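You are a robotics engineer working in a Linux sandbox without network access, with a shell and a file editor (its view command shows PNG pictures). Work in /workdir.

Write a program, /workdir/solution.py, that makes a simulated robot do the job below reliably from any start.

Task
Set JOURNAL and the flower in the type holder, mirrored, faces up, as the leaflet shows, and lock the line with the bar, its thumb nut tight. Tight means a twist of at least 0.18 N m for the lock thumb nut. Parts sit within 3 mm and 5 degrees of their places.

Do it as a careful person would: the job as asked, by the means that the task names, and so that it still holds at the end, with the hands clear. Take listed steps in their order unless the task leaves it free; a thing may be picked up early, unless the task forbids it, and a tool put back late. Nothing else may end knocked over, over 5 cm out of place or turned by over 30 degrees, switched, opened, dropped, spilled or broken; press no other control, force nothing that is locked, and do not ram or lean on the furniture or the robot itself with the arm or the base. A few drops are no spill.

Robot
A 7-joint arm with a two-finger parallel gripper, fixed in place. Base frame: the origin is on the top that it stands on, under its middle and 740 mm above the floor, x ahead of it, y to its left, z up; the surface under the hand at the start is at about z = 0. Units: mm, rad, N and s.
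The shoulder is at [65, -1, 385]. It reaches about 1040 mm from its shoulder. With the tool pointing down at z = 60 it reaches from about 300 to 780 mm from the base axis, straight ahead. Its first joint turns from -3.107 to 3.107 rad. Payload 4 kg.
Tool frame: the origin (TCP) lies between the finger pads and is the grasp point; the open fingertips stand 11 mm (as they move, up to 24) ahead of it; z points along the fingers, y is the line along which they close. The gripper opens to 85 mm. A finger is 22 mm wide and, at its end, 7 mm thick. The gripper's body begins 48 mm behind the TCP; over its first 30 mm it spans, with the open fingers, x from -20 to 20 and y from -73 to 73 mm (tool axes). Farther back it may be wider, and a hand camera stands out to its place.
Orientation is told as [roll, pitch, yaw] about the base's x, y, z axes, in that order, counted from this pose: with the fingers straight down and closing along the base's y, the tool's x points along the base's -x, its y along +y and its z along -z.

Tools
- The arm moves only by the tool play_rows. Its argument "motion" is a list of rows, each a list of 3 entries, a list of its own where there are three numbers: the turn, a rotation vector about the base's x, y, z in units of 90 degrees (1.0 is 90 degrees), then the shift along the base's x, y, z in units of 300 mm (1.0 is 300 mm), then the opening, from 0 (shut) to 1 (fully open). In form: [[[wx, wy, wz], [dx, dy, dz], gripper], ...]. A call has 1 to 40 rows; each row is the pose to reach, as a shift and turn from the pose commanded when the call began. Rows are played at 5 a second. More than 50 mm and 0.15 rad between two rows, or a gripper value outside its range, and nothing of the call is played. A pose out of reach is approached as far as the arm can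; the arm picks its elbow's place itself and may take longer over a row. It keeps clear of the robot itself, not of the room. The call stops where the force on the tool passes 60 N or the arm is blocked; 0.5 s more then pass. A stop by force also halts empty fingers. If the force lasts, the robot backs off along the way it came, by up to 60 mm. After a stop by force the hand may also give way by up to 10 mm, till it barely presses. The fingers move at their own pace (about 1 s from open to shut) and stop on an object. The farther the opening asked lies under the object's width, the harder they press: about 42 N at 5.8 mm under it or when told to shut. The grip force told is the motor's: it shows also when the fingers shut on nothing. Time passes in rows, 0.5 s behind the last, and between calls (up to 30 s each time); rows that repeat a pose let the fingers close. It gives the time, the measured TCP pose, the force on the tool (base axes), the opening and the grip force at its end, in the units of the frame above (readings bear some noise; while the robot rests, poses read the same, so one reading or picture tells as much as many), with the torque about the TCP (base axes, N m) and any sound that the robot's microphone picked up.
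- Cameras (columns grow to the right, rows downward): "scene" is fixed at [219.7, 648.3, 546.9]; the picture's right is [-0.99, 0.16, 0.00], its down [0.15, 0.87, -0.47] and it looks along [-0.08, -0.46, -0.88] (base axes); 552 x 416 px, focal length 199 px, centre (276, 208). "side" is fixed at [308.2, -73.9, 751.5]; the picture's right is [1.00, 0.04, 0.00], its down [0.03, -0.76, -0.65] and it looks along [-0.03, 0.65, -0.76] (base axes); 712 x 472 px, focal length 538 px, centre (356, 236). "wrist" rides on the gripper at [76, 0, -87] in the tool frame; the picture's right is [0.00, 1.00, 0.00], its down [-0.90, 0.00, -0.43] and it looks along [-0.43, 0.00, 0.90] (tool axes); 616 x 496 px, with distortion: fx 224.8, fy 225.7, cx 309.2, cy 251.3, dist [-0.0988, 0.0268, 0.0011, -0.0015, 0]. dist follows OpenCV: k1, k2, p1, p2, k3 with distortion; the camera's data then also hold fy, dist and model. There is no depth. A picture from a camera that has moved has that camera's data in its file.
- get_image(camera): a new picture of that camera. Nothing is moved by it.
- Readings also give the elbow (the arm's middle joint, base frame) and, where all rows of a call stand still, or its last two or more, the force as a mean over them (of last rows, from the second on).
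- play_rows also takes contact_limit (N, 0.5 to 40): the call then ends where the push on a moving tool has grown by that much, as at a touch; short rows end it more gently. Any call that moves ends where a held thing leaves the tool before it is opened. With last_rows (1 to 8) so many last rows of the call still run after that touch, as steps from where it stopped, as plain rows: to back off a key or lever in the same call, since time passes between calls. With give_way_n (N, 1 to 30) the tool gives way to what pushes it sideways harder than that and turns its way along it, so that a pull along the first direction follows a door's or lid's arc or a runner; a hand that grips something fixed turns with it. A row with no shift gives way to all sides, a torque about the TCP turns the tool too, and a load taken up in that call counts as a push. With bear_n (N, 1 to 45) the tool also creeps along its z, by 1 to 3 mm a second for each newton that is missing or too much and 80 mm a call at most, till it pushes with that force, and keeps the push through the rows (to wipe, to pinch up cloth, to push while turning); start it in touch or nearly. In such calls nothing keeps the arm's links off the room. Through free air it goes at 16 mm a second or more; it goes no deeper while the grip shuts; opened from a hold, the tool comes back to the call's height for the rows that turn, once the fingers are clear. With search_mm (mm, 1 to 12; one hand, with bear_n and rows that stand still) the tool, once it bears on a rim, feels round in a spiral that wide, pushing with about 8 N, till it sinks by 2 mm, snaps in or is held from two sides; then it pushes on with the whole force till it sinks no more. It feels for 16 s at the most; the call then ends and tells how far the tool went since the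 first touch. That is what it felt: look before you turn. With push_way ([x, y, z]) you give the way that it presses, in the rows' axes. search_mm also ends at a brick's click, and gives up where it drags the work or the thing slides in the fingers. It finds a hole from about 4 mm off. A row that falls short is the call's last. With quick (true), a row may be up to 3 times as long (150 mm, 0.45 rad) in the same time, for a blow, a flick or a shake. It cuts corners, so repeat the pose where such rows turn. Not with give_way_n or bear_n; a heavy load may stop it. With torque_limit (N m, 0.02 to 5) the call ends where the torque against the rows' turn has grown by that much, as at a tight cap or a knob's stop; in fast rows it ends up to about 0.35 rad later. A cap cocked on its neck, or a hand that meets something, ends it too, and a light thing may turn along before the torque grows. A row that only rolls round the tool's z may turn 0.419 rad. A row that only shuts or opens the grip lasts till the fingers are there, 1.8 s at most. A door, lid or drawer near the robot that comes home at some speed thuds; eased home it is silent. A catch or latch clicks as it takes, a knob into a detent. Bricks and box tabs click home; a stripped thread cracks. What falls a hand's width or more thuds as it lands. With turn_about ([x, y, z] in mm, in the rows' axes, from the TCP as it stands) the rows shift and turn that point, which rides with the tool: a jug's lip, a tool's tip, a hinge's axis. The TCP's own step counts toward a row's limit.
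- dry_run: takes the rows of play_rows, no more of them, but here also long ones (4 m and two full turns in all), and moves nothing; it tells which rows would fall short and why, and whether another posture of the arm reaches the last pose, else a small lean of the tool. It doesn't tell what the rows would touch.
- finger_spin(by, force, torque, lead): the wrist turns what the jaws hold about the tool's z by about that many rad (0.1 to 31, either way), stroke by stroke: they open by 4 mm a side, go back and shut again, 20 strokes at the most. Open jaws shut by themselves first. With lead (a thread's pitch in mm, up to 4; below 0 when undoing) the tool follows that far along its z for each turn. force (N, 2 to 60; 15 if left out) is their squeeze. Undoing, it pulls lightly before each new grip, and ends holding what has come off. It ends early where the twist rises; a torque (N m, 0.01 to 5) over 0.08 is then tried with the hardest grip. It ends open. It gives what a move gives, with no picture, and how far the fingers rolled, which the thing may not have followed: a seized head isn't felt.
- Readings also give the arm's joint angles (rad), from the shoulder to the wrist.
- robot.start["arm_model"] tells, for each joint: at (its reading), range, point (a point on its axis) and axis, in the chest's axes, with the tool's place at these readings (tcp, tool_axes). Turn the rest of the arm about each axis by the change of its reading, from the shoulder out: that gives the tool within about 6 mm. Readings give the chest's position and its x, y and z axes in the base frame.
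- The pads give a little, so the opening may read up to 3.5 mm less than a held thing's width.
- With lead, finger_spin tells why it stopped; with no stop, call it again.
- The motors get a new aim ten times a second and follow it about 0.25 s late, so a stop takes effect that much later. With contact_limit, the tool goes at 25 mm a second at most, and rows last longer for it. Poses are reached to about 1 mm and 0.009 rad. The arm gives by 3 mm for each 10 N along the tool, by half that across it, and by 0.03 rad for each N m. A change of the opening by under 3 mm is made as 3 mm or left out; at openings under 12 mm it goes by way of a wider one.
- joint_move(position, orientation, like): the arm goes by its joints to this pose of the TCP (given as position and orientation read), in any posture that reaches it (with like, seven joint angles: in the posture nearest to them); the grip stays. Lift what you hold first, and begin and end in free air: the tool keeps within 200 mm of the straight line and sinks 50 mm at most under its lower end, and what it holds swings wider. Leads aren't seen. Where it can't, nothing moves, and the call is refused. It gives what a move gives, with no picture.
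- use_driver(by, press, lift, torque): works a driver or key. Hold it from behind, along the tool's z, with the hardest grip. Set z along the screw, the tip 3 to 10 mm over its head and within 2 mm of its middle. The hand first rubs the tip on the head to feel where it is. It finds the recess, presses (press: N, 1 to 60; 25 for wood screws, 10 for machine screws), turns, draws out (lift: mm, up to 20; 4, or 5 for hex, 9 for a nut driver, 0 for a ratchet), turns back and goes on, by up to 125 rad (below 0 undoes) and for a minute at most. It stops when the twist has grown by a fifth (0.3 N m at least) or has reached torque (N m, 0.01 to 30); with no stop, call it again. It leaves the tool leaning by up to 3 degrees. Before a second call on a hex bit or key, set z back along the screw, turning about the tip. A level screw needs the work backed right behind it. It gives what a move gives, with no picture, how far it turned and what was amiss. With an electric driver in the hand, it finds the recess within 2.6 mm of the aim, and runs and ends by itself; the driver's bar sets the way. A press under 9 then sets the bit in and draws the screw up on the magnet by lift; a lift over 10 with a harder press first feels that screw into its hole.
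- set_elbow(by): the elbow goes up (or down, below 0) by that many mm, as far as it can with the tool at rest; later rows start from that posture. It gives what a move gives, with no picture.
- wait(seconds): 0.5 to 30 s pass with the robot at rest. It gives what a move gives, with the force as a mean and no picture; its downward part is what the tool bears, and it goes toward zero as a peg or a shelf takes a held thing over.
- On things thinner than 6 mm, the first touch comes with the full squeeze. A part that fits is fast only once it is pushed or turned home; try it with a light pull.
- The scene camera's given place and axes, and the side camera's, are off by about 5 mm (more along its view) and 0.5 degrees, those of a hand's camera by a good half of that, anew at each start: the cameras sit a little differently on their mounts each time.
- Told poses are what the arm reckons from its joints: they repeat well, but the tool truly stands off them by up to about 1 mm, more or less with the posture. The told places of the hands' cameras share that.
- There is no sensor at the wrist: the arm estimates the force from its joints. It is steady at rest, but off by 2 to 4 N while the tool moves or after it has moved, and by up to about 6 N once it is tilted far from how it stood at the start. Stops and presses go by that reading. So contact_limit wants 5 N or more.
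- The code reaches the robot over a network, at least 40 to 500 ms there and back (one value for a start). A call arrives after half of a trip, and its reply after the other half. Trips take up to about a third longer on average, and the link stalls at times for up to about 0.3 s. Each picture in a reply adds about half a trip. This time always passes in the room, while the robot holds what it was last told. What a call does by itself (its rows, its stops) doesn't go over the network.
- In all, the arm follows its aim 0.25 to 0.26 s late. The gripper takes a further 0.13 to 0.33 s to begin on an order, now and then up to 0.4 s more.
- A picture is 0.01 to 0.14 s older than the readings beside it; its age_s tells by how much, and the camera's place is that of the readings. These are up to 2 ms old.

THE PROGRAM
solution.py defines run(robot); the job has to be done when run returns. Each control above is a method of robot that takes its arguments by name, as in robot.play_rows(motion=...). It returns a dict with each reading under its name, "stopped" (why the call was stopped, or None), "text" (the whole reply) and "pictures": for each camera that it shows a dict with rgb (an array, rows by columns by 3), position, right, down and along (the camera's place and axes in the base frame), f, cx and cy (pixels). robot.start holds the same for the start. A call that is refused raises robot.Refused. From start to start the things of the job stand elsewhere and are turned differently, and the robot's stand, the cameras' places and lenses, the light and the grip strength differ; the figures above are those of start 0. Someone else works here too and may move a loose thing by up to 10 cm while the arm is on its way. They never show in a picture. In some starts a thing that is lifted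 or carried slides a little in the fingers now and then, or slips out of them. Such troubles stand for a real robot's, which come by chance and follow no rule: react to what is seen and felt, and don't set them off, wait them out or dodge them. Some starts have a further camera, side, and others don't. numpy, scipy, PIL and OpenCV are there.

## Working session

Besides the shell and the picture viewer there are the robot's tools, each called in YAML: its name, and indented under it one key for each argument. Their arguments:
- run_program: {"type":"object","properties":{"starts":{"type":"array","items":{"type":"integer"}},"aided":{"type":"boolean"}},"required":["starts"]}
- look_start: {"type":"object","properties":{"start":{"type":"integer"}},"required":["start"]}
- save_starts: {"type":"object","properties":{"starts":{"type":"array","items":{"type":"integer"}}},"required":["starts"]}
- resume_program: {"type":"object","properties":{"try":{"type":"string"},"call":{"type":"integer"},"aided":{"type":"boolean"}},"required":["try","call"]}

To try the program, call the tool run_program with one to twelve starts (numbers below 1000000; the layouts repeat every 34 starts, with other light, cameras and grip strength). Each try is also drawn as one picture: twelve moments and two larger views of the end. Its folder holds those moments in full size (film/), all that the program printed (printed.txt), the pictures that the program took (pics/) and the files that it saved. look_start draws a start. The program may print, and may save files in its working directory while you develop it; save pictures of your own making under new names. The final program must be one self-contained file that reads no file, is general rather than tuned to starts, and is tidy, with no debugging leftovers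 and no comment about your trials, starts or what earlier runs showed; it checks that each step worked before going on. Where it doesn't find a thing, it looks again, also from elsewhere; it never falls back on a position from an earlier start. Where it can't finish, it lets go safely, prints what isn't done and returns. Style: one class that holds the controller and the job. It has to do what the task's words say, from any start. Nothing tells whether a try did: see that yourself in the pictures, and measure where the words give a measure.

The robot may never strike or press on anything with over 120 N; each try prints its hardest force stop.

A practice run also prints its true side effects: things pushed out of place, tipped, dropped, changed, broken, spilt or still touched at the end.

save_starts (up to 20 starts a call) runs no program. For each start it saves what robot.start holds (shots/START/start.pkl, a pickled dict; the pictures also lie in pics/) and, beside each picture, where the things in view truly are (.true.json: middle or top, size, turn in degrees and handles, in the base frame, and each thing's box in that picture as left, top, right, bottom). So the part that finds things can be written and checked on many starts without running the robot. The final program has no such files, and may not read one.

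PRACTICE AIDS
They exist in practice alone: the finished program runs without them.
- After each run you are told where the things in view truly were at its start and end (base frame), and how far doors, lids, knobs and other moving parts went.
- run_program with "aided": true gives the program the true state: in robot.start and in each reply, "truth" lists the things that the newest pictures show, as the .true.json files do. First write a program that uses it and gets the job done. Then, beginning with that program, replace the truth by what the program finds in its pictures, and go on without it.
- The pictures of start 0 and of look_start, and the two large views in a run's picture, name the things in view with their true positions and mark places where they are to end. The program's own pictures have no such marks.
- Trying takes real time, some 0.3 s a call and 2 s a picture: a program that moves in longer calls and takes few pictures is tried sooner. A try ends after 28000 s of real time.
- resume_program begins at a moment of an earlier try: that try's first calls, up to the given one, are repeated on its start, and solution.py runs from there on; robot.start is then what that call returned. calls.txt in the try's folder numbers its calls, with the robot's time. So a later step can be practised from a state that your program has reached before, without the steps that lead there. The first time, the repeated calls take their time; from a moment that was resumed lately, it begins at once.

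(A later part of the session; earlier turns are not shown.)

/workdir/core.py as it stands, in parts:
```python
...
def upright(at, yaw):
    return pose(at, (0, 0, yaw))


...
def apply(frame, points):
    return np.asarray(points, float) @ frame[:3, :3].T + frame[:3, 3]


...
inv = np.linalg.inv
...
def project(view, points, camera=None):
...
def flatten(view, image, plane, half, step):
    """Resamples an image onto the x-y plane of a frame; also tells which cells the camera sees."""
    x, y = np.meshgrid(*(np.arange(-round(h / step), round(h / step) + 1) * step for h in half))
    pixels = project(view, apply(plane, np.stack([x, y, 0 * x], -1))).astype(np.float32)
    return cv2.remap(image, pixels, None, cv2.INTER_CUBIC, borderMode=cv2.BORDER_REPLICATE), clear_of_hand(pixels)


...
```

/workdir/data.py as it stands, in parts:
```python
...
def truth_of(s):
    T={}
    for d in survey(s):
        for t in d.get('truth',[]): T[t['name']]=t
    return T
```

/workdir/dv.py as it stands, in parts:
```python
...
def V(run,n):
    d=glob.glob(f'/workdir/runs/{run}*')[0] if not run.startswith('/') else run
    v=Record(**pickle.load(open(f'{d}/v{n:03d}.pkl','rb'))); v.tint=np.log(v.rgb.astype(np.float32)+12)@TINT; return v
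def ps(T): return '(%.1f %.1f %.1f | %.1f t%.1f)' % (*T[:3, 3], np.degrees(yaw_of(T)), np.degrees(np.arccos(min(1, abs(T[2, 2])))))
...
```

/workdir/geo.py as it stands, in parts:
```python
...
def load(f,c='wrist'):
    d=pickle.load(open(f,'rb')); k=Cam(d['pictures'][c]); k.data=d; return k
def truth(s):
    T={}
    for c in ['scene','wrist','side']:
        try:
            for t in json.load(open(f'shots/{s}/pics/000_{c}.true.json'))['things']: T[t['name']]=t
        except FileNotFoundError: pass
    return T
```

```bash
cd /workdir && cat debug.py exp.py mk.sh dv.py vis.py
```

```text
# ======== debug appendix
import pickle, builtins, time, inspect, traceback
np.set_printoptions(precision=2, suppress=True, linewidth=200)
def log(*a):
    with open("log.txt", "a") as f: builtins.print(*a, file=f)
def ps(T): return '(%.1f %.1f %.1f | %.1f t%.1f)' % (*T[:3, 3], np.degrees(yaw_of(T)), np.degrees(np.arccos(min(1, abs(T[2, 2])))))
class Spy:
    def __init__(s, r): s.r = r; s.start = r.start; s.Refused = r.Refused; s.n = 0; s.truth = {}; s.pic = 0
    def __getattr__(s, name):
        f = getattr(s.r, name)
        def g(**kw):
            r = f(**kw); s.n += 1
            who = '<'.join(x.function for x in inspect.stack(0)[1:5] if x.function not in ('move', 'look', 'run', '<module>'))
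            for t in r.get('truth') or []: s.truth[t['name']] = t
            if name == 'get_image':
                s.pic += 1; s.raw = r; log(s.n, 'pic', s.pic, who)
            elif name == 'dry_run': log(s.n, 'dry', r['text'][:110].replace('\n', ' '))
            else:
                ex = [l[:150] for l in r['text'].split('\n') if l.split(':')[0] not in ('time_s','position','orientation','wrist_force','torque','opening','gripper_force','joint angles','elbow','chest position','chest axes',"joints allow a turn about the tool's z of",'stops so far','mean force')]
                log(s.n, '%.0fs' % r['time_s'], name if name != 'play_rows' else '', who, {k: v for k, v in kw.items() if k != 'motion'} or '', r['position'], 'F', r['wrist_force'], 'o', r['opening'], r['gripper_force'], 'j7 %.1f' % r['joint angles'][6], ex or '')
            return r
        return g
_look = Typesetter.look
def look(self):
    v = _look(self); d = {k: x for k, x in vars(v).items() if k != 'tint'}; d['truth'] = self.robot.raw.get('truth'); d['holder'] = self.holder; d['reading'] = {k: x for k, x in self.reading.items() if k not in ('pictures', 'truth')}
    pickle.dump(d, open('v%03d.pkl' % self.robot.pic, 'wb')); return v
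Typesetter.look = look
_fit = fit_holder
def fit_holder(views, holder):
    t = time.process_time(); r = _fit(views, holder); log('FIT', ps(holder), '->', ps(r[0]), 'mount', r[1][:3, 3], turn_of(r[1]) * 1000, 'agree %.2f' % r[2], 'cpu %.1f' % (time.process_time() - t)); return r
def run(robot):
    s=Spy(robot); j=Typesetter(s); j.locate_holder()
    for t in robot.start['truth']: s.truth.setdefault(t['name'],t)
    T=s.truth; c=lambda n:np.array(T[n]['centre'])*[1,1,0]
    case=(c('letter n type')+c('letter o type'))/2
    j.travel(j.over(case,175,ahead=60)); j.look()
    for n in ['letter j type','letter l type']:
        y=np.radians(T[n]['yaw']); y+=np.pi*(abs(wrap(y-bearing(c(n))))>1.9)
        j.travel(j.over(c(n)+[0,0,28],52,y,35),grip=.4); j.look()
    j.travel(shift(z=100)@j.tool,j.over(j.holder[:3,3],300,ahead=140)); j.look()
    for n in ['lock bar','lock thumb nut']:
        if n in T:
            j.travel(j.over(c(n),130,ahead=30)); j.look()
    pickle.dump(T,open('truth.pkl','wb'))
#!/bin/bash
cd /workdir
if [ "$1" = final ]; then cp core.py solution.py; else cat core.py debug.py ${1:-dev.py} > solution.py; fi
python -c "import ast;ast.parse(open('solution.py').read())"
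import pickle,glob,cv2,numpy as np
from core import *
from mont import mont
def V(run,n):
    d=glob.glob(f'/workdir/runs/{run}*')[0] if not run.startswith('/') else run
    v=Record(**pickle.load(open(f'{d}/v{n:03d}.pkl','rb'))); v.tint=np.log(v.rgb.astype(np.float32)+12)@TINT; return v
def ps(T): return '(%.1f %.1f %.1f | %.1f t%.1f)' % (*T[:3, 3], np.degrees(yaw_of(T)), np.degrees(np.arccos(min(1, abs(T[2, 2])))))
np.set_printoptions(precision=2, suppress=True, linewidth=200)
def big(v,k=2,h=330): return cv2.resize(v.rgb[:h,:,::-1],None,fx=k,fy=k,interpolation=cv2.INTER_CUBIC)
def dots(im,uv,k=2,c=(0,255,0)):
    for u in uv: cv2.circle(im,tuple(np.round(((u+.5)*k-.5)*16).astype(int)),14,c,-1,16,4)
from types import SimpleNamespace as Record
import cv2
import numpy as np
from scipy.spatial.transform import Rotation

TINT = np.array([[1, -1, 0], [0, 1, -1], [0, 0.15, 0]], np.float32).T
WOOD, STEEL, LABEL, NAVY = (0.22, 0.08, -0.17), (-0.06, -0.15, -0.07), (0.02, 0, -0.02), (-0.22, -0.42, -0.17)
def rot(vector): return Rotation.from_rotvec(vector).as_matrix()
def rot_z(a): return rot([0, 0, a])
def wrap(a): return (a + np.pi) % (2 * np.pi) - np.pi

def make_view(p):
    u, _, v = np.linalg.svd(np.array([p['right'], p['down'], p['along']], float).T)
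    return Record(rgb=p['rgb'], tint=np.log(p['rgb'].astype(np.float32) + 12) @ TINT, at=np.array(p['position'], float), axes=u @ v,
                  focal=np.array([p['f'], p.get('fy', p['f'])]), centre=np.array([p['cx'], p['cy']]), dist=p.get('dist', [0] * 5))

def project(view, points):
    q = (points - view.at) @ view.axes
    depth = np.maximum(q[..., 2], 0.42 * np.linalg.norm(q, axis=-1))
    x, y = q[..., 0] / depth, q[..., 1] / depth
    k1, k2, p1, p2, k3 = view.dist
    r = x * x + y * y
    gain = 1 + r * (k1 + r * (k2 + r * k3))
    return np.stack([x * gain + 2 * p1 * x * y + p2 * (r + 2 * x * x), y * gain + p1 * (r + 2 * y * y) + 2 * p2 * x * y], -1) * view.focal + view.centre

def clear_of_hand(uv):
    u, v = uv[..., 0], uv[..., 1]
    return (u > 2) & (u < 613) & (v > 3) & (v < 272 + 0.4 * np.maximum(abs(u - 309) - 90, 0))

def grid(half, step):
    x, y = (np.arange(-round(h / step), round(h / step) + 1) * step for h in half)
    return np.meshgrid(x, y)

def flatten(view, origin, axes, half, step, image=None):
    x, y = grid(half, step)
    uv = project(view, origin + x[..., None] * axes[:, 0] + y[..., None] * axes[:, 1]).astype(np.float32)
    return cv2.remap(view.tint if image is None else image, uv, None, cv2.INTER_CUBIC, borderMode=cv2.BORDER_REPLICATE), clear_of_hand(uv)


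def box(x, y, z):
    return np.array([[a, b, c] for a in x for b in y for c in z], float)

def ring(radius, z, x=0.0, y=0.0, count=24):
    t = np.arange(count) * 2 * np.pi / count
    return np.c_[x + radius * np.cos(t), y + radius * np.sin(t), np.full(count, z)]

HOLDER = Record(half=(128, 44), level=28, blobs=[
    (box((-119.5, 119.5), (-34.6, 34.6), (0, 28)), WOOD), (box((26, 100.3), (-31.2, -18.9), (28,)), LABEL),
    (box((-94.2, -30.3), (-15, 15), (28, 43)), STEEL), (box((-30.3, 103.2), (-15, 15), (28, 50)), STEEL)])

def render(shape, eye, step):
    size = np.round(np.array(shape.half) / step).astype(int)
    pattern = np.zeros((3 * (2 * size[1] + 1), 3 * (2 * size[0] + 1), 3), np.float32)
    for points, colour in shape.blobs:
        flat = eye[:2] + (points[:, :2] - eye[:2]) * ((shape.level - eye[2]) / (points[:, 2:] - eye[2]))
        cv2.fillConvexPoly(pattern, cv2.convexHull(np.round(16 * (3 * (flat / step + size) + 1)).astype(np.int32)), colour, shift=4)
    return cv2.GaussianBlur(pattern, (0, 0), 2.5)[1::3, 1::3].copy()

def match(view, shape, near, reach, step, yaws, count=1):
    image = cv2.GaussianBlur(view.tint, (0, 0), max(0.3, 0.4 * step * view.focal[0] / np.linalg.norm(view.at - near)))
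    found = []
    for yaw in yaws:
        axes = rot_z(yaw)
        pattern = render(shape, (view.at - near) @ axes, step)
        flat, seen = flatten(view, near + [0, 0, shape.level], axes, np.array(shape.half) + reach, step, image)
        score = cv2.matchTemplate(flat, pattern, cv2.TM_CCOEFF_NORMED)
        h, w = pattern.shape[0] // 2, pattern.shape[1] // 2
        score[cv2.blur(seen.astype(np.float32), pattern.shape[1::-1])[h:-h, w:-w] < 0.9] = -1
        for _ in range(count):
            r, c = np.unravel_index(score.argmax(), score.shape)
            found.append(Record(score=score[r, c], yaw=wrap(yaw), at=near + axes @ [(c - score.shape[1] // 2) * step, (r - score.shape[0] // 2) * step, 0]))
            cv2.circle(score, (int(c), int(r)), min(h, w) * 2, -1, -1)
    best = []
    for f in sorted(found, key=lambda f: -f.score):
        if len(best) < count and all(np.linalg.norm(f.at - b.at) > 2 * min(shape.half) for b in best):
            best.append(f)
    return best

def find_holder(view):
    out = []
    for f in match(view, HOLDER, view.at * [1, 1, 0], 500, 7, np.radians(np.arange(0, 180, 7.5)), 3):
        g = match(view, HOLDER, f.at, 40, 2.5, [f.yaw + t + e for t in (0, np.pi) for e in np.radians(np.arange(-8, 9, 2))])[0]
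        g.first = f.score
        out.append(g)
    return sorted(out, key=lambda f: -f.score)
```

```bash
cd /workdir && cat mont.py; cat > t9.py <<'E'
from dv import *
import glob
ims=[]
for s in [68,70]:
    n=len(glob.glob(f'runs/013_start{s}/v*.pkl'))
    for k in range(n-5,n+1):
        ims.append(V(f'013_start{s}',k).rgb[:380,:,::-1])
cv2.imwrite('v/a.png',np.vstack([np.hstack(ims[i:i+3]) for i in range(0,12,3)]))
E
python t9.py
```

```text
import pickle,cv2,numpy as np,sys
def mont(ims,cols):
    h=max(i.shape[0] for i in ims); w=max(i.shape[1] for i in ims)
    rows=(len(ims)+cols-1)//cols
    M=np.zeros((rows*h,cols*w,3),np.uint8)
    for k,i in enumerate(ims):
        M[k//cols*h:k//cols*h+i.shape[0],k%cols*w:k%cols*w+i.shape[1]]=i
    return M
if __name__=='__main__':
  for cam in ['side','scene','wrist']:
    for g in range(4):
        ims=[]
        for s in range(g*9,min(34,g*9+9)):
            d=pickle.load(open(f'shots/{s}/start.pkl','rb'))
            im=d['pictures'][cam]['rgb'][...,::-1].copy()
            cv2.putText(im,str(s),(5,25),0,0.9,(0,255,255),2)
            ims.append(im)
        cv2.imwrite(f'v/m_{cam}{g}.jpg',mont(ims,3),[1,92])
```

View /workdir/v/a.png

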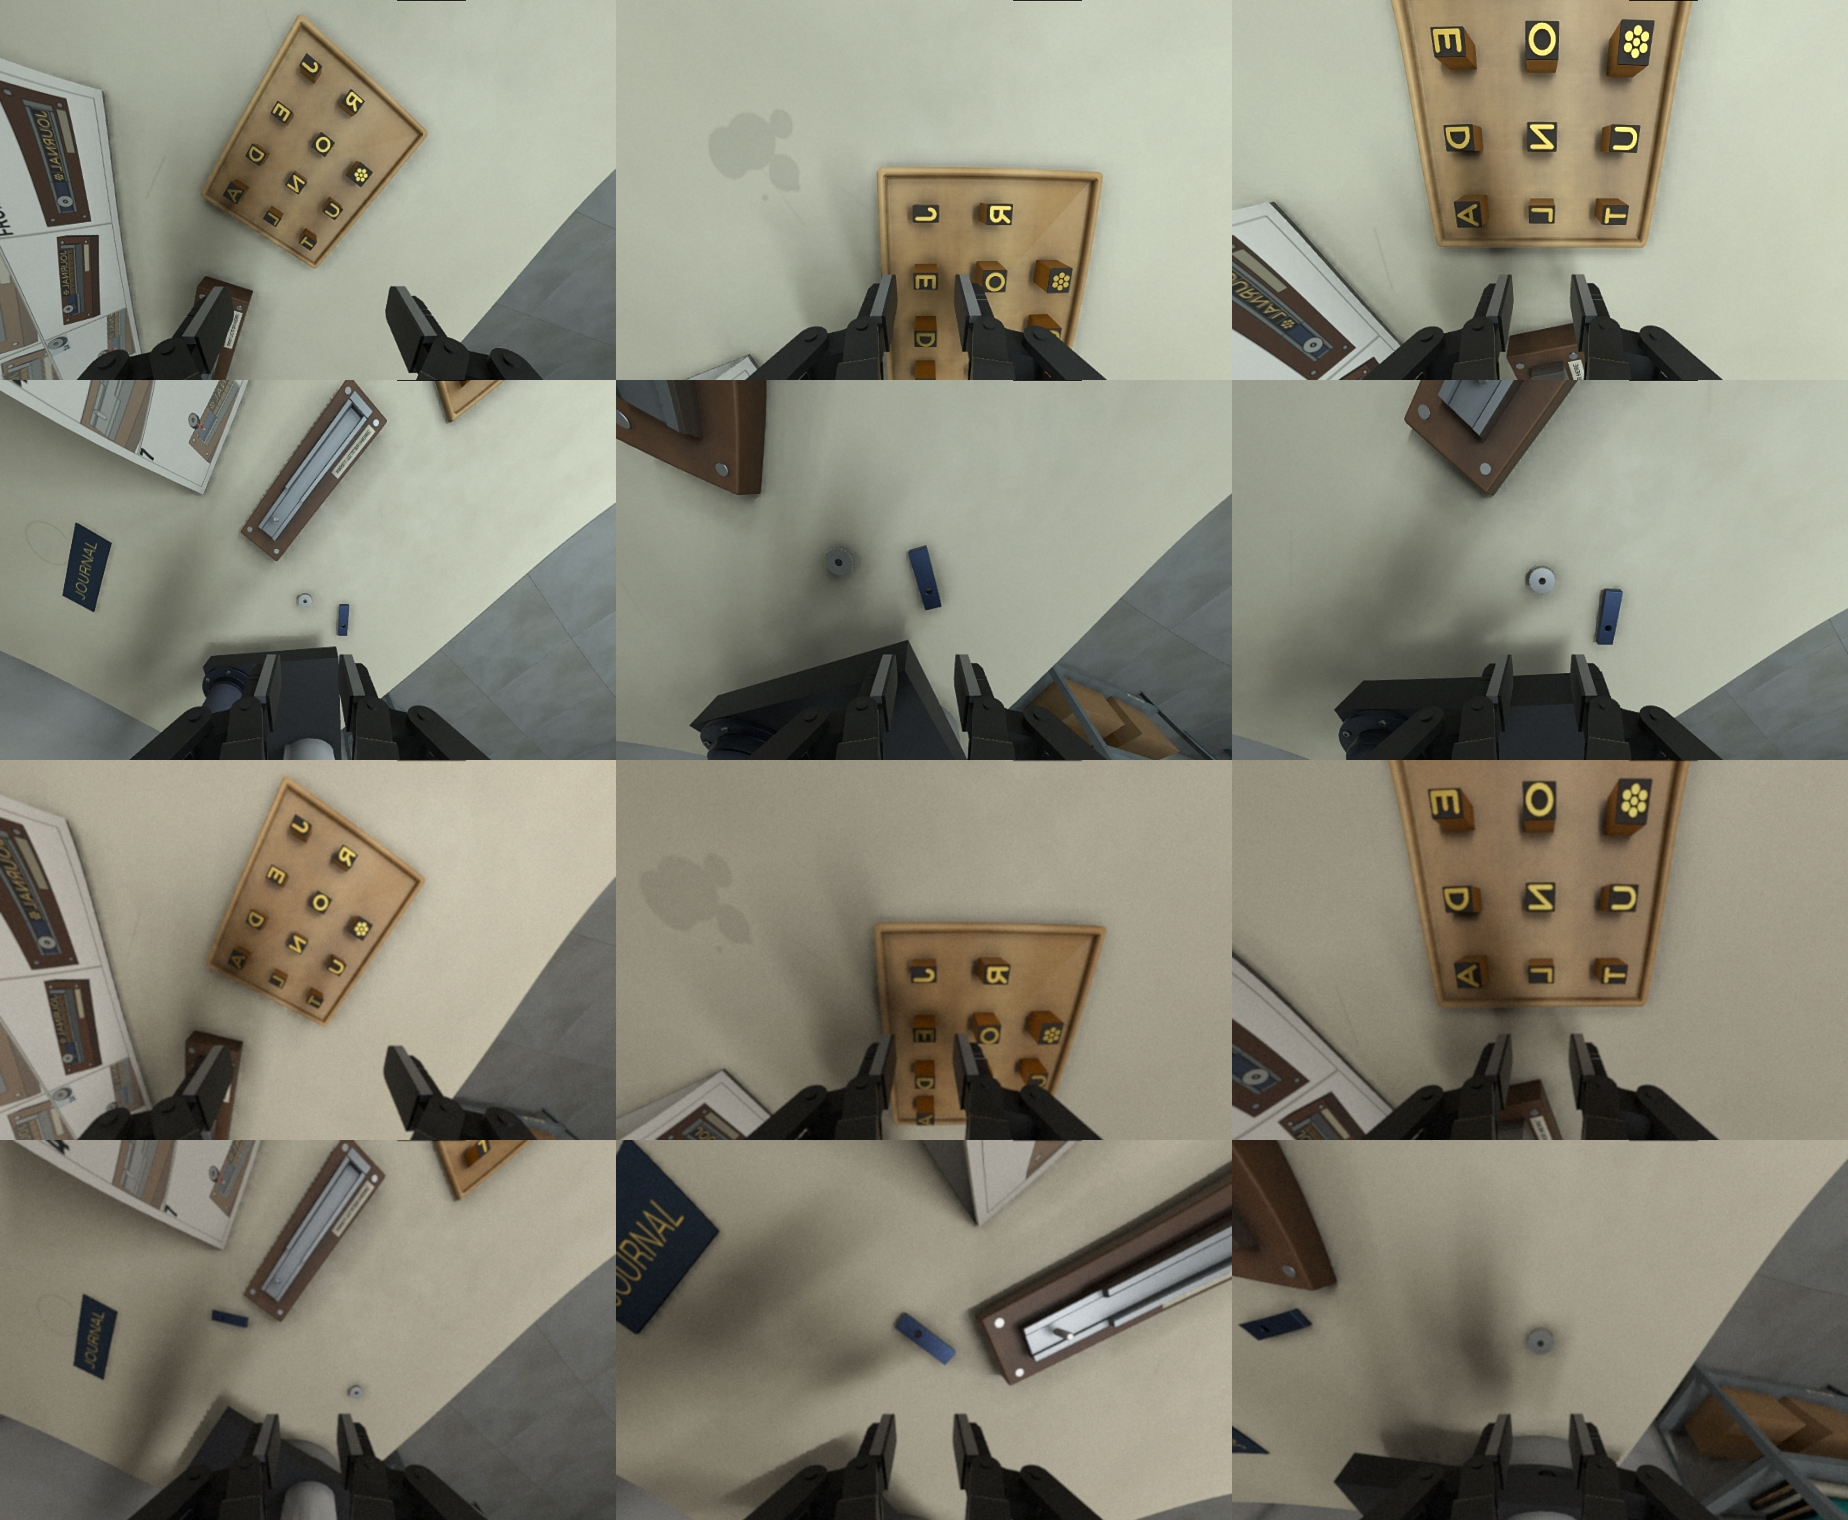

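```bash
cd /workdir && cat >> dv.py <<'E'
S13=[68,70,71,73,77,78,79,82,84,96,99,101]
def last(s,run='013'):
    n=len(glob.glob(f'/workdir/runs/{run}_start{s}/v*.pkl')); return n
def T13(s): return pickle.load(open(f'/workdir/runs/013_start{s}/truth.pkl','rb'))
def tp(t): 
    return upright(np.array(t['centre'])*[1,1,0]+[0,0,t['centre'][2]-t['size'][2]/2],np.radians(t['yaw']))
NAMES=dict(zip('JOURNAL*DET',['letter %s type'%c for c in 'journal']+['flower type']+['letter %s type'%c for c in 'det']))
E
cat > t9.py <<'E'
from dv import *
T=T13(68); print(T.keys()); print(T['letter j type']); print(T['lock bar']); print(T['lock thumb nut'])
E
python t9.py
```

```text
dict_keys(['letter j type', 'letter o type', 'letter u type', 'letter r type', 'letter n type', 'letter a type', 'letter l type', 'flower type', 'lock bar', 'lock thumb nut', 'leaflet', 'letter t type', 'letter d type', 'type case', 'letter e type', 'foil proof board', 'cotton reel'])
{'name': 'letter j type', 'centre': [385.0, 717.0, 17.0], 'size': [11.0, 17.0, 23.0], 'yaw': 30.0, 'tilt': 0, 'foot_top_z': [5.0, 28.0]}
{'name': 'lock bar', 'centre': [142.0, 234.0, 5.0], 'size': [60.0, 17.0, 9.0], 'yaw': 85.0, 'tilt': 0, 'foot_top_z': [0.0, 9.0]}
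{'name': 'lock thumb nut', 'centre': [75.0, 278.0, 6.0], 'size': [25.0, 25.0, 12.0], 'yaw': 124.0, 'tilt': 0, 'foot_top_z': [0.0, 12.0]}
```

```bash
cd /workdir && cat > t9.py <<'E'
from dv import *
rows=[]
for s in S13:
    T=T13(s); n=last(s); row=[]
    for c,nm in NAMES.items():
        best=None
        for k in (n-4,n-3):
            v=V(f'013_start{s}',k)
            P=upright(T[nm]['centre'][:2]+[28],np.radians(T[nm]['yaw']))
            im,seen=flatten(v,v.rgb,P,(14,14),0.2)
            d=np.linalg.norm((v.camera-P)[:3,3])
            if seen.all() and (best is None or d<best[0]): best=(d,im)
        im=best[1] if best else np.zeros((141,141,3),np.uint8)
        row.append(im[::-1,:,::-1])
    rows.append(np.hstack(row))
cv2.imwrite('v/a.png',np.vstack(rows))
E
python t9.py
```

```text
(no output)
```

View /workdir/v/a.png

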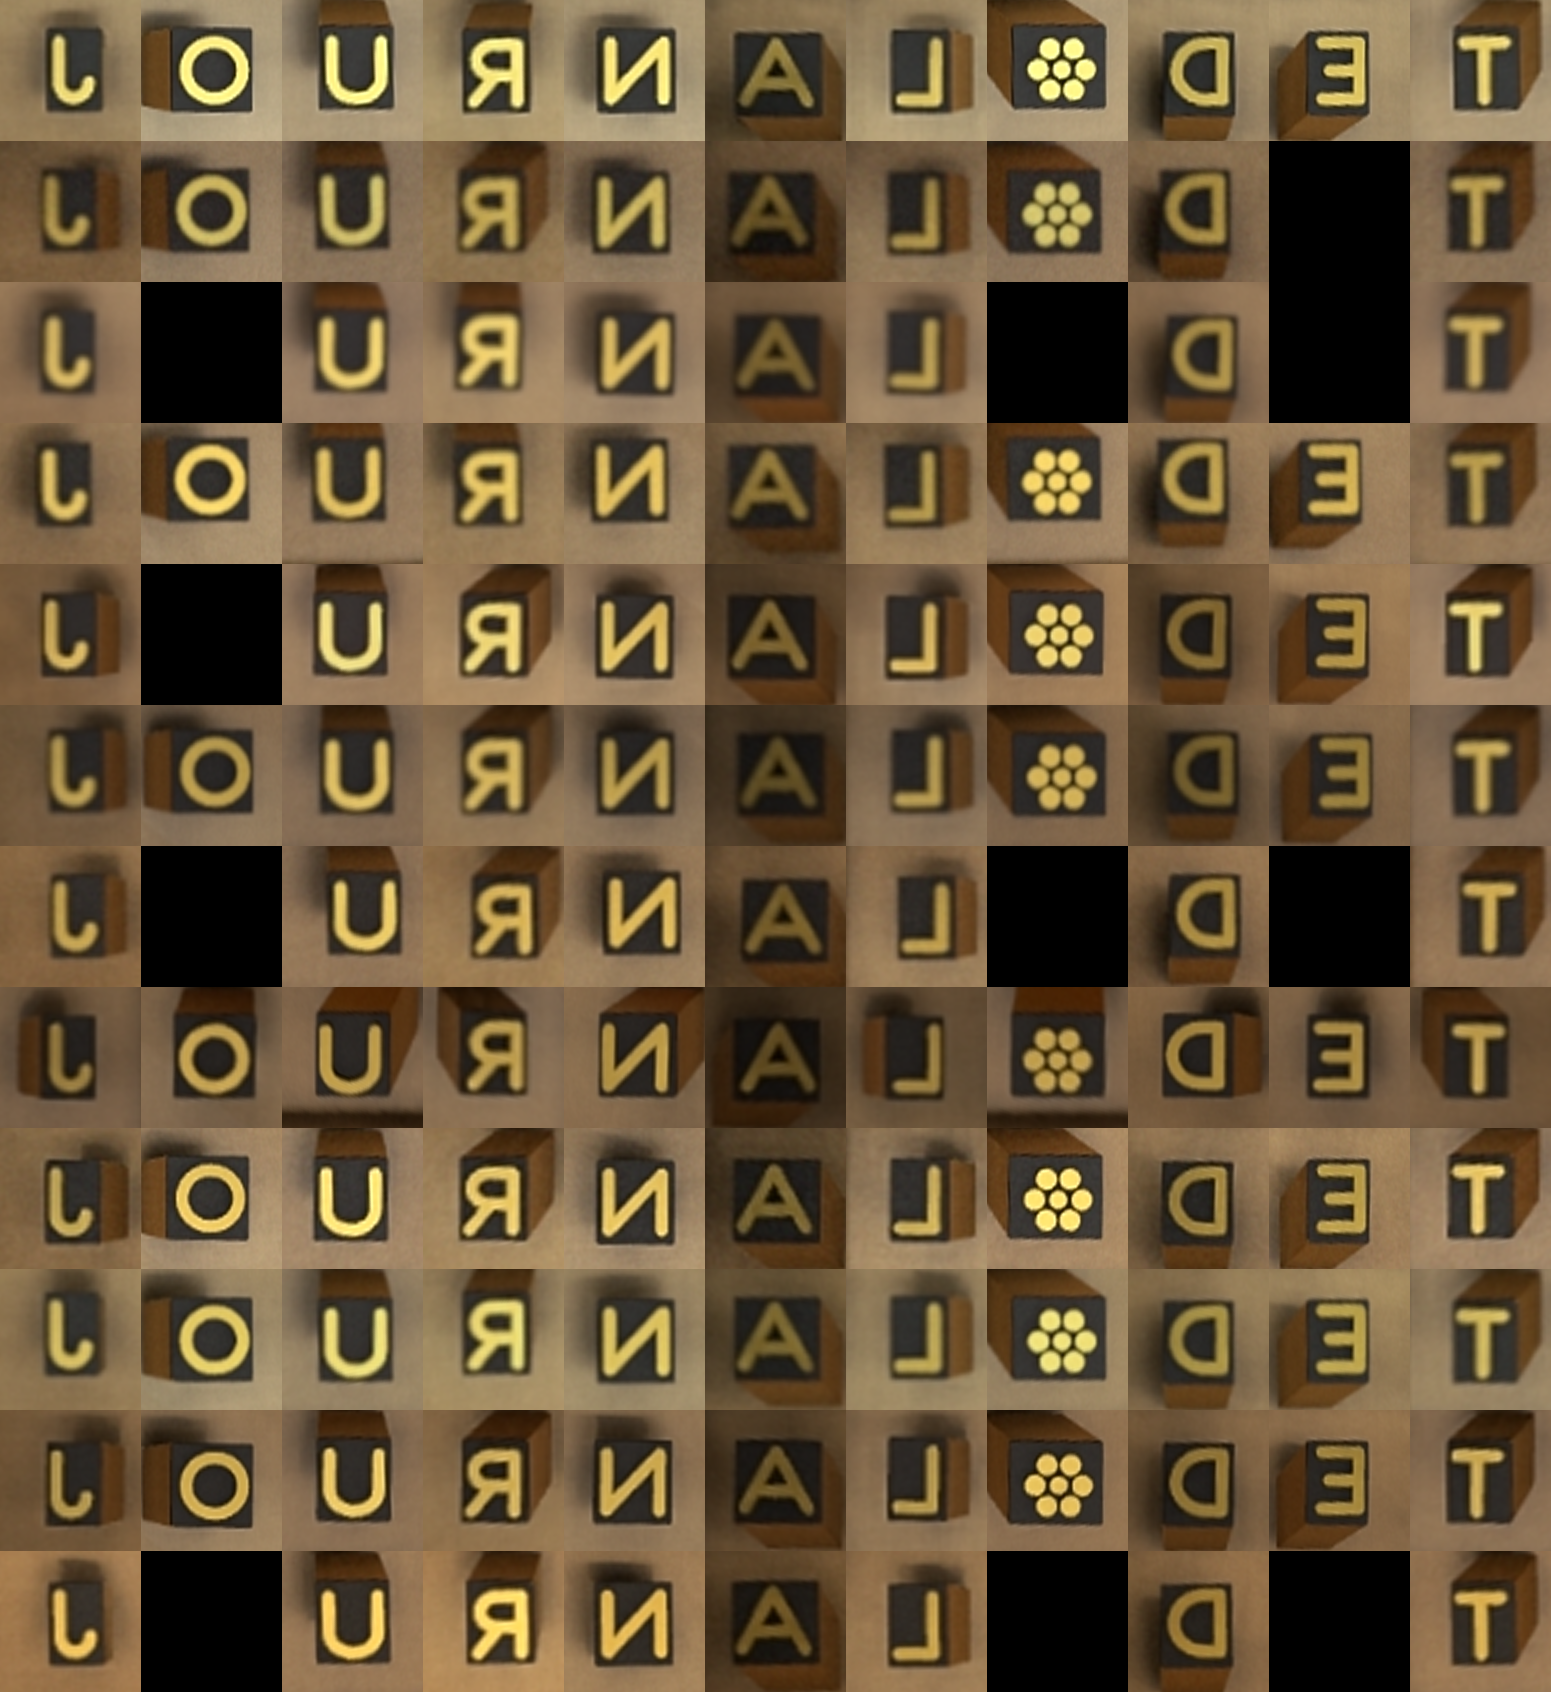

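```bash
cd /workdir && cat > t9.py <<'E'
from dv import *
def at(v,P,pts):
    uv=project(v,apply(P,pts)).astype(np.float32)[None]
    return cv2.remap(v.tint,uv,None,cv2.INTER_LINEAR)[0].mean(0)
for s in S13:
    T=T13(s); n=last(s)
    v=V(f'013_start{s}',n-3)
    H=v.holder
    o=V(f'013_start{s}',n-2)
    pts=np.vstack([np.c_[np.linspace(-120,120,30),np.full(30,y),np.zeros(30)] for y in (-60,60)])
    uv=project(o,apply(H,pts)).astype(np.float32)[None]
    tab=np.median(cv2.remap(o.tint,uv,None,cv2.INTER_LINEAR)[0],0)
    P=tp(T['letter u type'])
    side=1 if (inv(P)@v.camera)[1,3]>0 else -1
    print(s,'table',tab,'floor',at(v,P,[[15,0,0],[-15,0,0]])-tab,'top',at(v,P,[[0,1,23],[0,3,23]])-tab,'gold',at(v,P,[[5,2,23],[-5,2,23]])-tab,'side',at(v,P,[[0,8.5*side,12]])-tab)
E
python t9.py
```

```text
68 table [-0.03  0.09  0.78] floor [ 0.13  0.1  -0.03] top [ 0.03 -0.07 -0.14] gold [0.06 0.36 0.05] side [ 0.38  0.57 -0.13]
70 table [0.04 0.11 0.75] floor [ 0.12  0.11 -0.03] top [ 0.05 -0.05 -0.16] gold [0.04 0.41 0.04] side [ 0.33  0.59 -0.15]
71 table [0.03 0.07 0.77] floor [ 0.14  0.11 -0.05] top [ 0.02 -0.06 -0.15] gold [0.1  0.47 0.04] side [ 0.42  0.62 -0.14]
73 table [0.03 0.12 0.76] floor [ 0.14  0.1  -0.04] top [ 0.01 -0.06 -0.15] gold [0.12 0.46 0.03] side [ 0.37  0.44 -0.13]
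77 table [0.05 0.1  0.76] floor [ 0.15  0.13 -0.03] top [ 0.04 -0.06 -0.14] gold [0.02 0.38 0.06] side [ 0.38  0.59 -0.17]
78 table [0.03 0.1  0.74] floor [ 0.14  0.11 -0.03] top [ 0.01 -0.07 -0.14] gold [0.11 0.43 0.03] side [ 0.36  0.54 -0.16]
79 table [0.06 0.14 0.75] floor [ 0.14  0.11 -0.03] top [ 0.08  0.06 -0.15] gold [ 0.11  0.16 -0.14] side [ 0.36  0.57 -0.13]
82 table [0.06 0.14 0.71] floor [ 0.11  0.08 -0.1 ] top [ 0.01 -0.07 -0.15] gold [0.12 0.37 0.  ] side [ 0.45  0.66 -0.14]
84 table [0.02 0.11 0.78] floor [ 0.14  0.1  -0.04] top [ 0.02 -0.08 -0.14] gold [0.07 0.46 0.05] side [ 0.38  0.59 -0.16]
96 table [-0.01  0.11  0.78] floor [ 0.13  0.11 -0.05] top [ 0.04 -0.07 -0.16] gold [0.07 0.39 0.03] side [ 0.4   0.6  -0.17]
99 table [0.05 0.14 0.73] floor [ 0.14  0.1  -0.01] top [ 0.01 -0.08 -0.12] gold [0.1  0.47 0.08] side [ 0.41  0.63 -0.14]
101 table [0.08 0.2  0.76] floor [ 0.14  0.08 -0.03] top [ 0.02 -0.07 -0.15] gold [0.09 0.5  0.06] side [ 0.38  0.58 -0.17]
```

```bash
cd /workdir && cat data.py; ls shots/0 shots/0/pics 2>/dev/null | head -20; cat > t9.py <<'E'
from dv import *
from data import *
import collections
names=collections.Counter(); sizes={}
for s in range(34,68):
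    T=truth_of(s)
    for n,t in T.items():
        if 'letter' not in n: names[n]+=1; sizes[n]=t['size']
print({n:(c,sizes[n]) for n,c in names.items()})
E
python t9.py
```

```text
import glob,pickle,re,numpy as np
def rdir(s):
    return sorted(glob.glob(f'/workdir/runs/00[789]_start{s}'))[0]
def survey(s):
    return [pickle.load(open(f'{rdir(s)}/s{i}.pkl','rb')) for i in range(3)]
def truth_of(s):
    T={}
    for d in survey(s):
        for t in d.get('truth',[]): T[t['name']]=t
    return T
shots/0:
pics
start.pkl

shots/0/pics:
000_scene.json
000_scene.png
000_scene.true.json
000_side.json
000_side.png
000_side.true.json
000_wrist.json
000_wrist.png
000_wrist.true.json
{'flower type': (34, [19.0, 17.0, 23.0]), 'lock bar': (34, [60.0, 17.0, 9.0]), 'lock thumb nut': (34, [25.0, 25.0, 12.0]), 'leaflet': (21, [420.0, 193.0, 265.0]), 'foil proof board': (10, [150.0, 60.0, 3.0]), 'type case': (7, [200.0, 165.0, 11.0]), 'cotton reel': (1, [28.0, 27.0, 56.0])}
```

```bash
cd /workdir && cat > t9.py <<'E'
from dv import *
import json,collections
names=collections.Counter(); sizes={}
for s in range(34):
    T={}
    for f in glob.glob(f'shots/{s}/pics/*.true.json'):
        d=json.load(open(f))
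        if s==0 and 'scene' in f: print(str(d)[:300])
        L=d if isinstance(d,list) else d.get('things',d)
        for t in L: T[t['name']]=t
    for n,t in T.items():
        if 'letter' not in n: names[n]+=1; sizes[n]=t.get('size')
print({n:(c,sizes[n]) for n,c in names.items()})
for s in S13:
    T=T13(s); H=V(f'013_start{s}',last(s)).holder
    print(s,ps(H),*[(n[:8],ps(inv(H)@tp(T[n]))) for n in ['type case','lock bar','lock thumb nut'] if n in T])
E
python t9.py
```

```text
{'time_s': 0.0, 'things': [{'name': 'letter j type', 'centre': [385.0, 717.0, 17.0], 'size': [11.0, 17.0, 23.0], 'yaw': 30.0, 'tilt': 0, 'foot_top_z': [5.0, 28.0], 'box': [197, 360, 209, 374]}, {'name': 'letter o type', 'centre': [369.0, 653.0, 17.0], 'size': [17.0, 17.0, 23.0], 'yaw': 30.0, 'tilt':
{'flower type': (34, [19.0, 17.0, 23.0]), 'lock bar': (34, [60.0, 17.0, 9.0]), 'lock thumb nut': (34, [25.0, 25.0, 12.0]), 'leaflet': (20, [420.0, 193.0, 265.0]), 'type case': (17, [200.0, 165.0, 11.0]), 'foil proof board': (5, [150.0, 60.0, 3.0])}
68 (98.6 460.4 -0.0 | 45.3 t0.0) ('type cas', '(304.5 -50.9 0.5 | -15.3 t0.0)') ('lock bar', '(-130.4 -190.1 0.5 | 39.7 t0.0)') ('lock thu', '(-146.3 -111.5 0.0 | 78.7 t0.0)')
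70 (394.3 256.0 -0.0 | 0.2 t0.0) ('type cas', '(293.4 -83.1 0.5 | -15.2 t0.0)') ('lock bar', '(-169.2 38.5 0.5 | -67.2 t0.0)') ('lock thu', '(-142.1 -218.6 0.0 | 85.8 t0.0)')
71 (494.2 256.0 -0.0 | -0.5 t0.0) ('type cas', '(246.8 -0.0 0.5 | -6.5 t0.0)') ('lock bar', '(-32.8 -170.3 0.5 | 35.5 t0.0)') ('lock thu', '(24.2 65.2 0.0 | -156.5 t0.0)')
73 (495.2 207.8 0.0 | 0.6 t0.0) ('type cas', '(273.5 -30.7 0.5 | -29.6 t0.0)') ('lock bar', '(-256.1 12.9 0.5 | -116.6 t0.0)') ('lock thu', '(-68.5 66.9 -0.0 | -16.6 t0.0)')
77 (394.7 255.7 -0.0 | 0.1 t0.0) ('type cas', '(273.3 7.9 0.5 | 33.9 t0.0)') ('lock bar', '(13.4 80.3 0.5 | 8.9 t0.0)') ('lock thu', '(-24.0 -143.6 0.0 | 66.9 t0.0)')
78 (444.7 256.8 -0.0 | 0.0 t0.0) ('type cas', '(203.2 -126.9 0.5 | 32.0 t0.0)') ('lock bar', '(-220.7 48.4 0.5 | -141.0 t0.0)') ('lock thu', '(85.3 89.2 0.0 | -4.0 t0.0)')
79 (275.7 355.4 0.0 | 45.4 t0.0) ('type cas', '(259.2 -39.6 0.5 | -5.4 t0.0)') ('lock bar', '(47.6 -70.1 0.5 | -126.4 t0.0)') ('lock thu', '(-130.0 -83.8 -0.0 | -108.4 t0.0)')
82 (573.0 211.7 -0.0 | -135.1 t0.0) ('type cas', '(272.7 55.2 0.5 | 9.1 t0.0)') ('lock bar', '(-167.6 -158.1 0.5 | -162.9 t0.0)') ('lock thu', '(18.3 -79.4 0.0 | 88.1 t0.0)')
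84 (545.2 -44.1 0.0 | 0.1 t0.0) ('type cas', '(170.6 -129.2 0.5 | 23.9 t0.0)') ('lock bar', '(-13.4 -90.9 0.5 | 47.9 t0.0)') ('lock thu', '(-285.3 -46.4 -0.0 | -42.1 t0.0)')
96 (445.1 256.3 0.0 | 0.2 t0.0) ('type cas', '(250.2 63.9 0.5 | -1.2 t0.0)') ('lock bar', '(1.3 124.7 0.5 | -39.2 t0.0)') ('lock thu', '(-285.5 -156.4 -0.0 | -90.2 t0.0)')
99 (345.1 155.8 -0.0 | -0.1 t0.0) ('type cas', '(274.8 51.8 0.5 | 6.1 t0.0)') ('lock bar', '(-105.3 100.0 0.5 | -66.9 t0.0)') ('lock thu', '(-156.1 -13.1 0.0 | 103.1 t0.0)')
101 (256.0 -395.4 0.1 | -89.7 t0.0) ('type cas', '(282.6 2.7 0.4 | -4.3 t0.0)') ('lock bar', '(-183.9 -98.2 0.4 | -131.3 t0.0)') ('lock thu', '(-50.8 138.2 -0.1 | 167.7 t0.0)')
```

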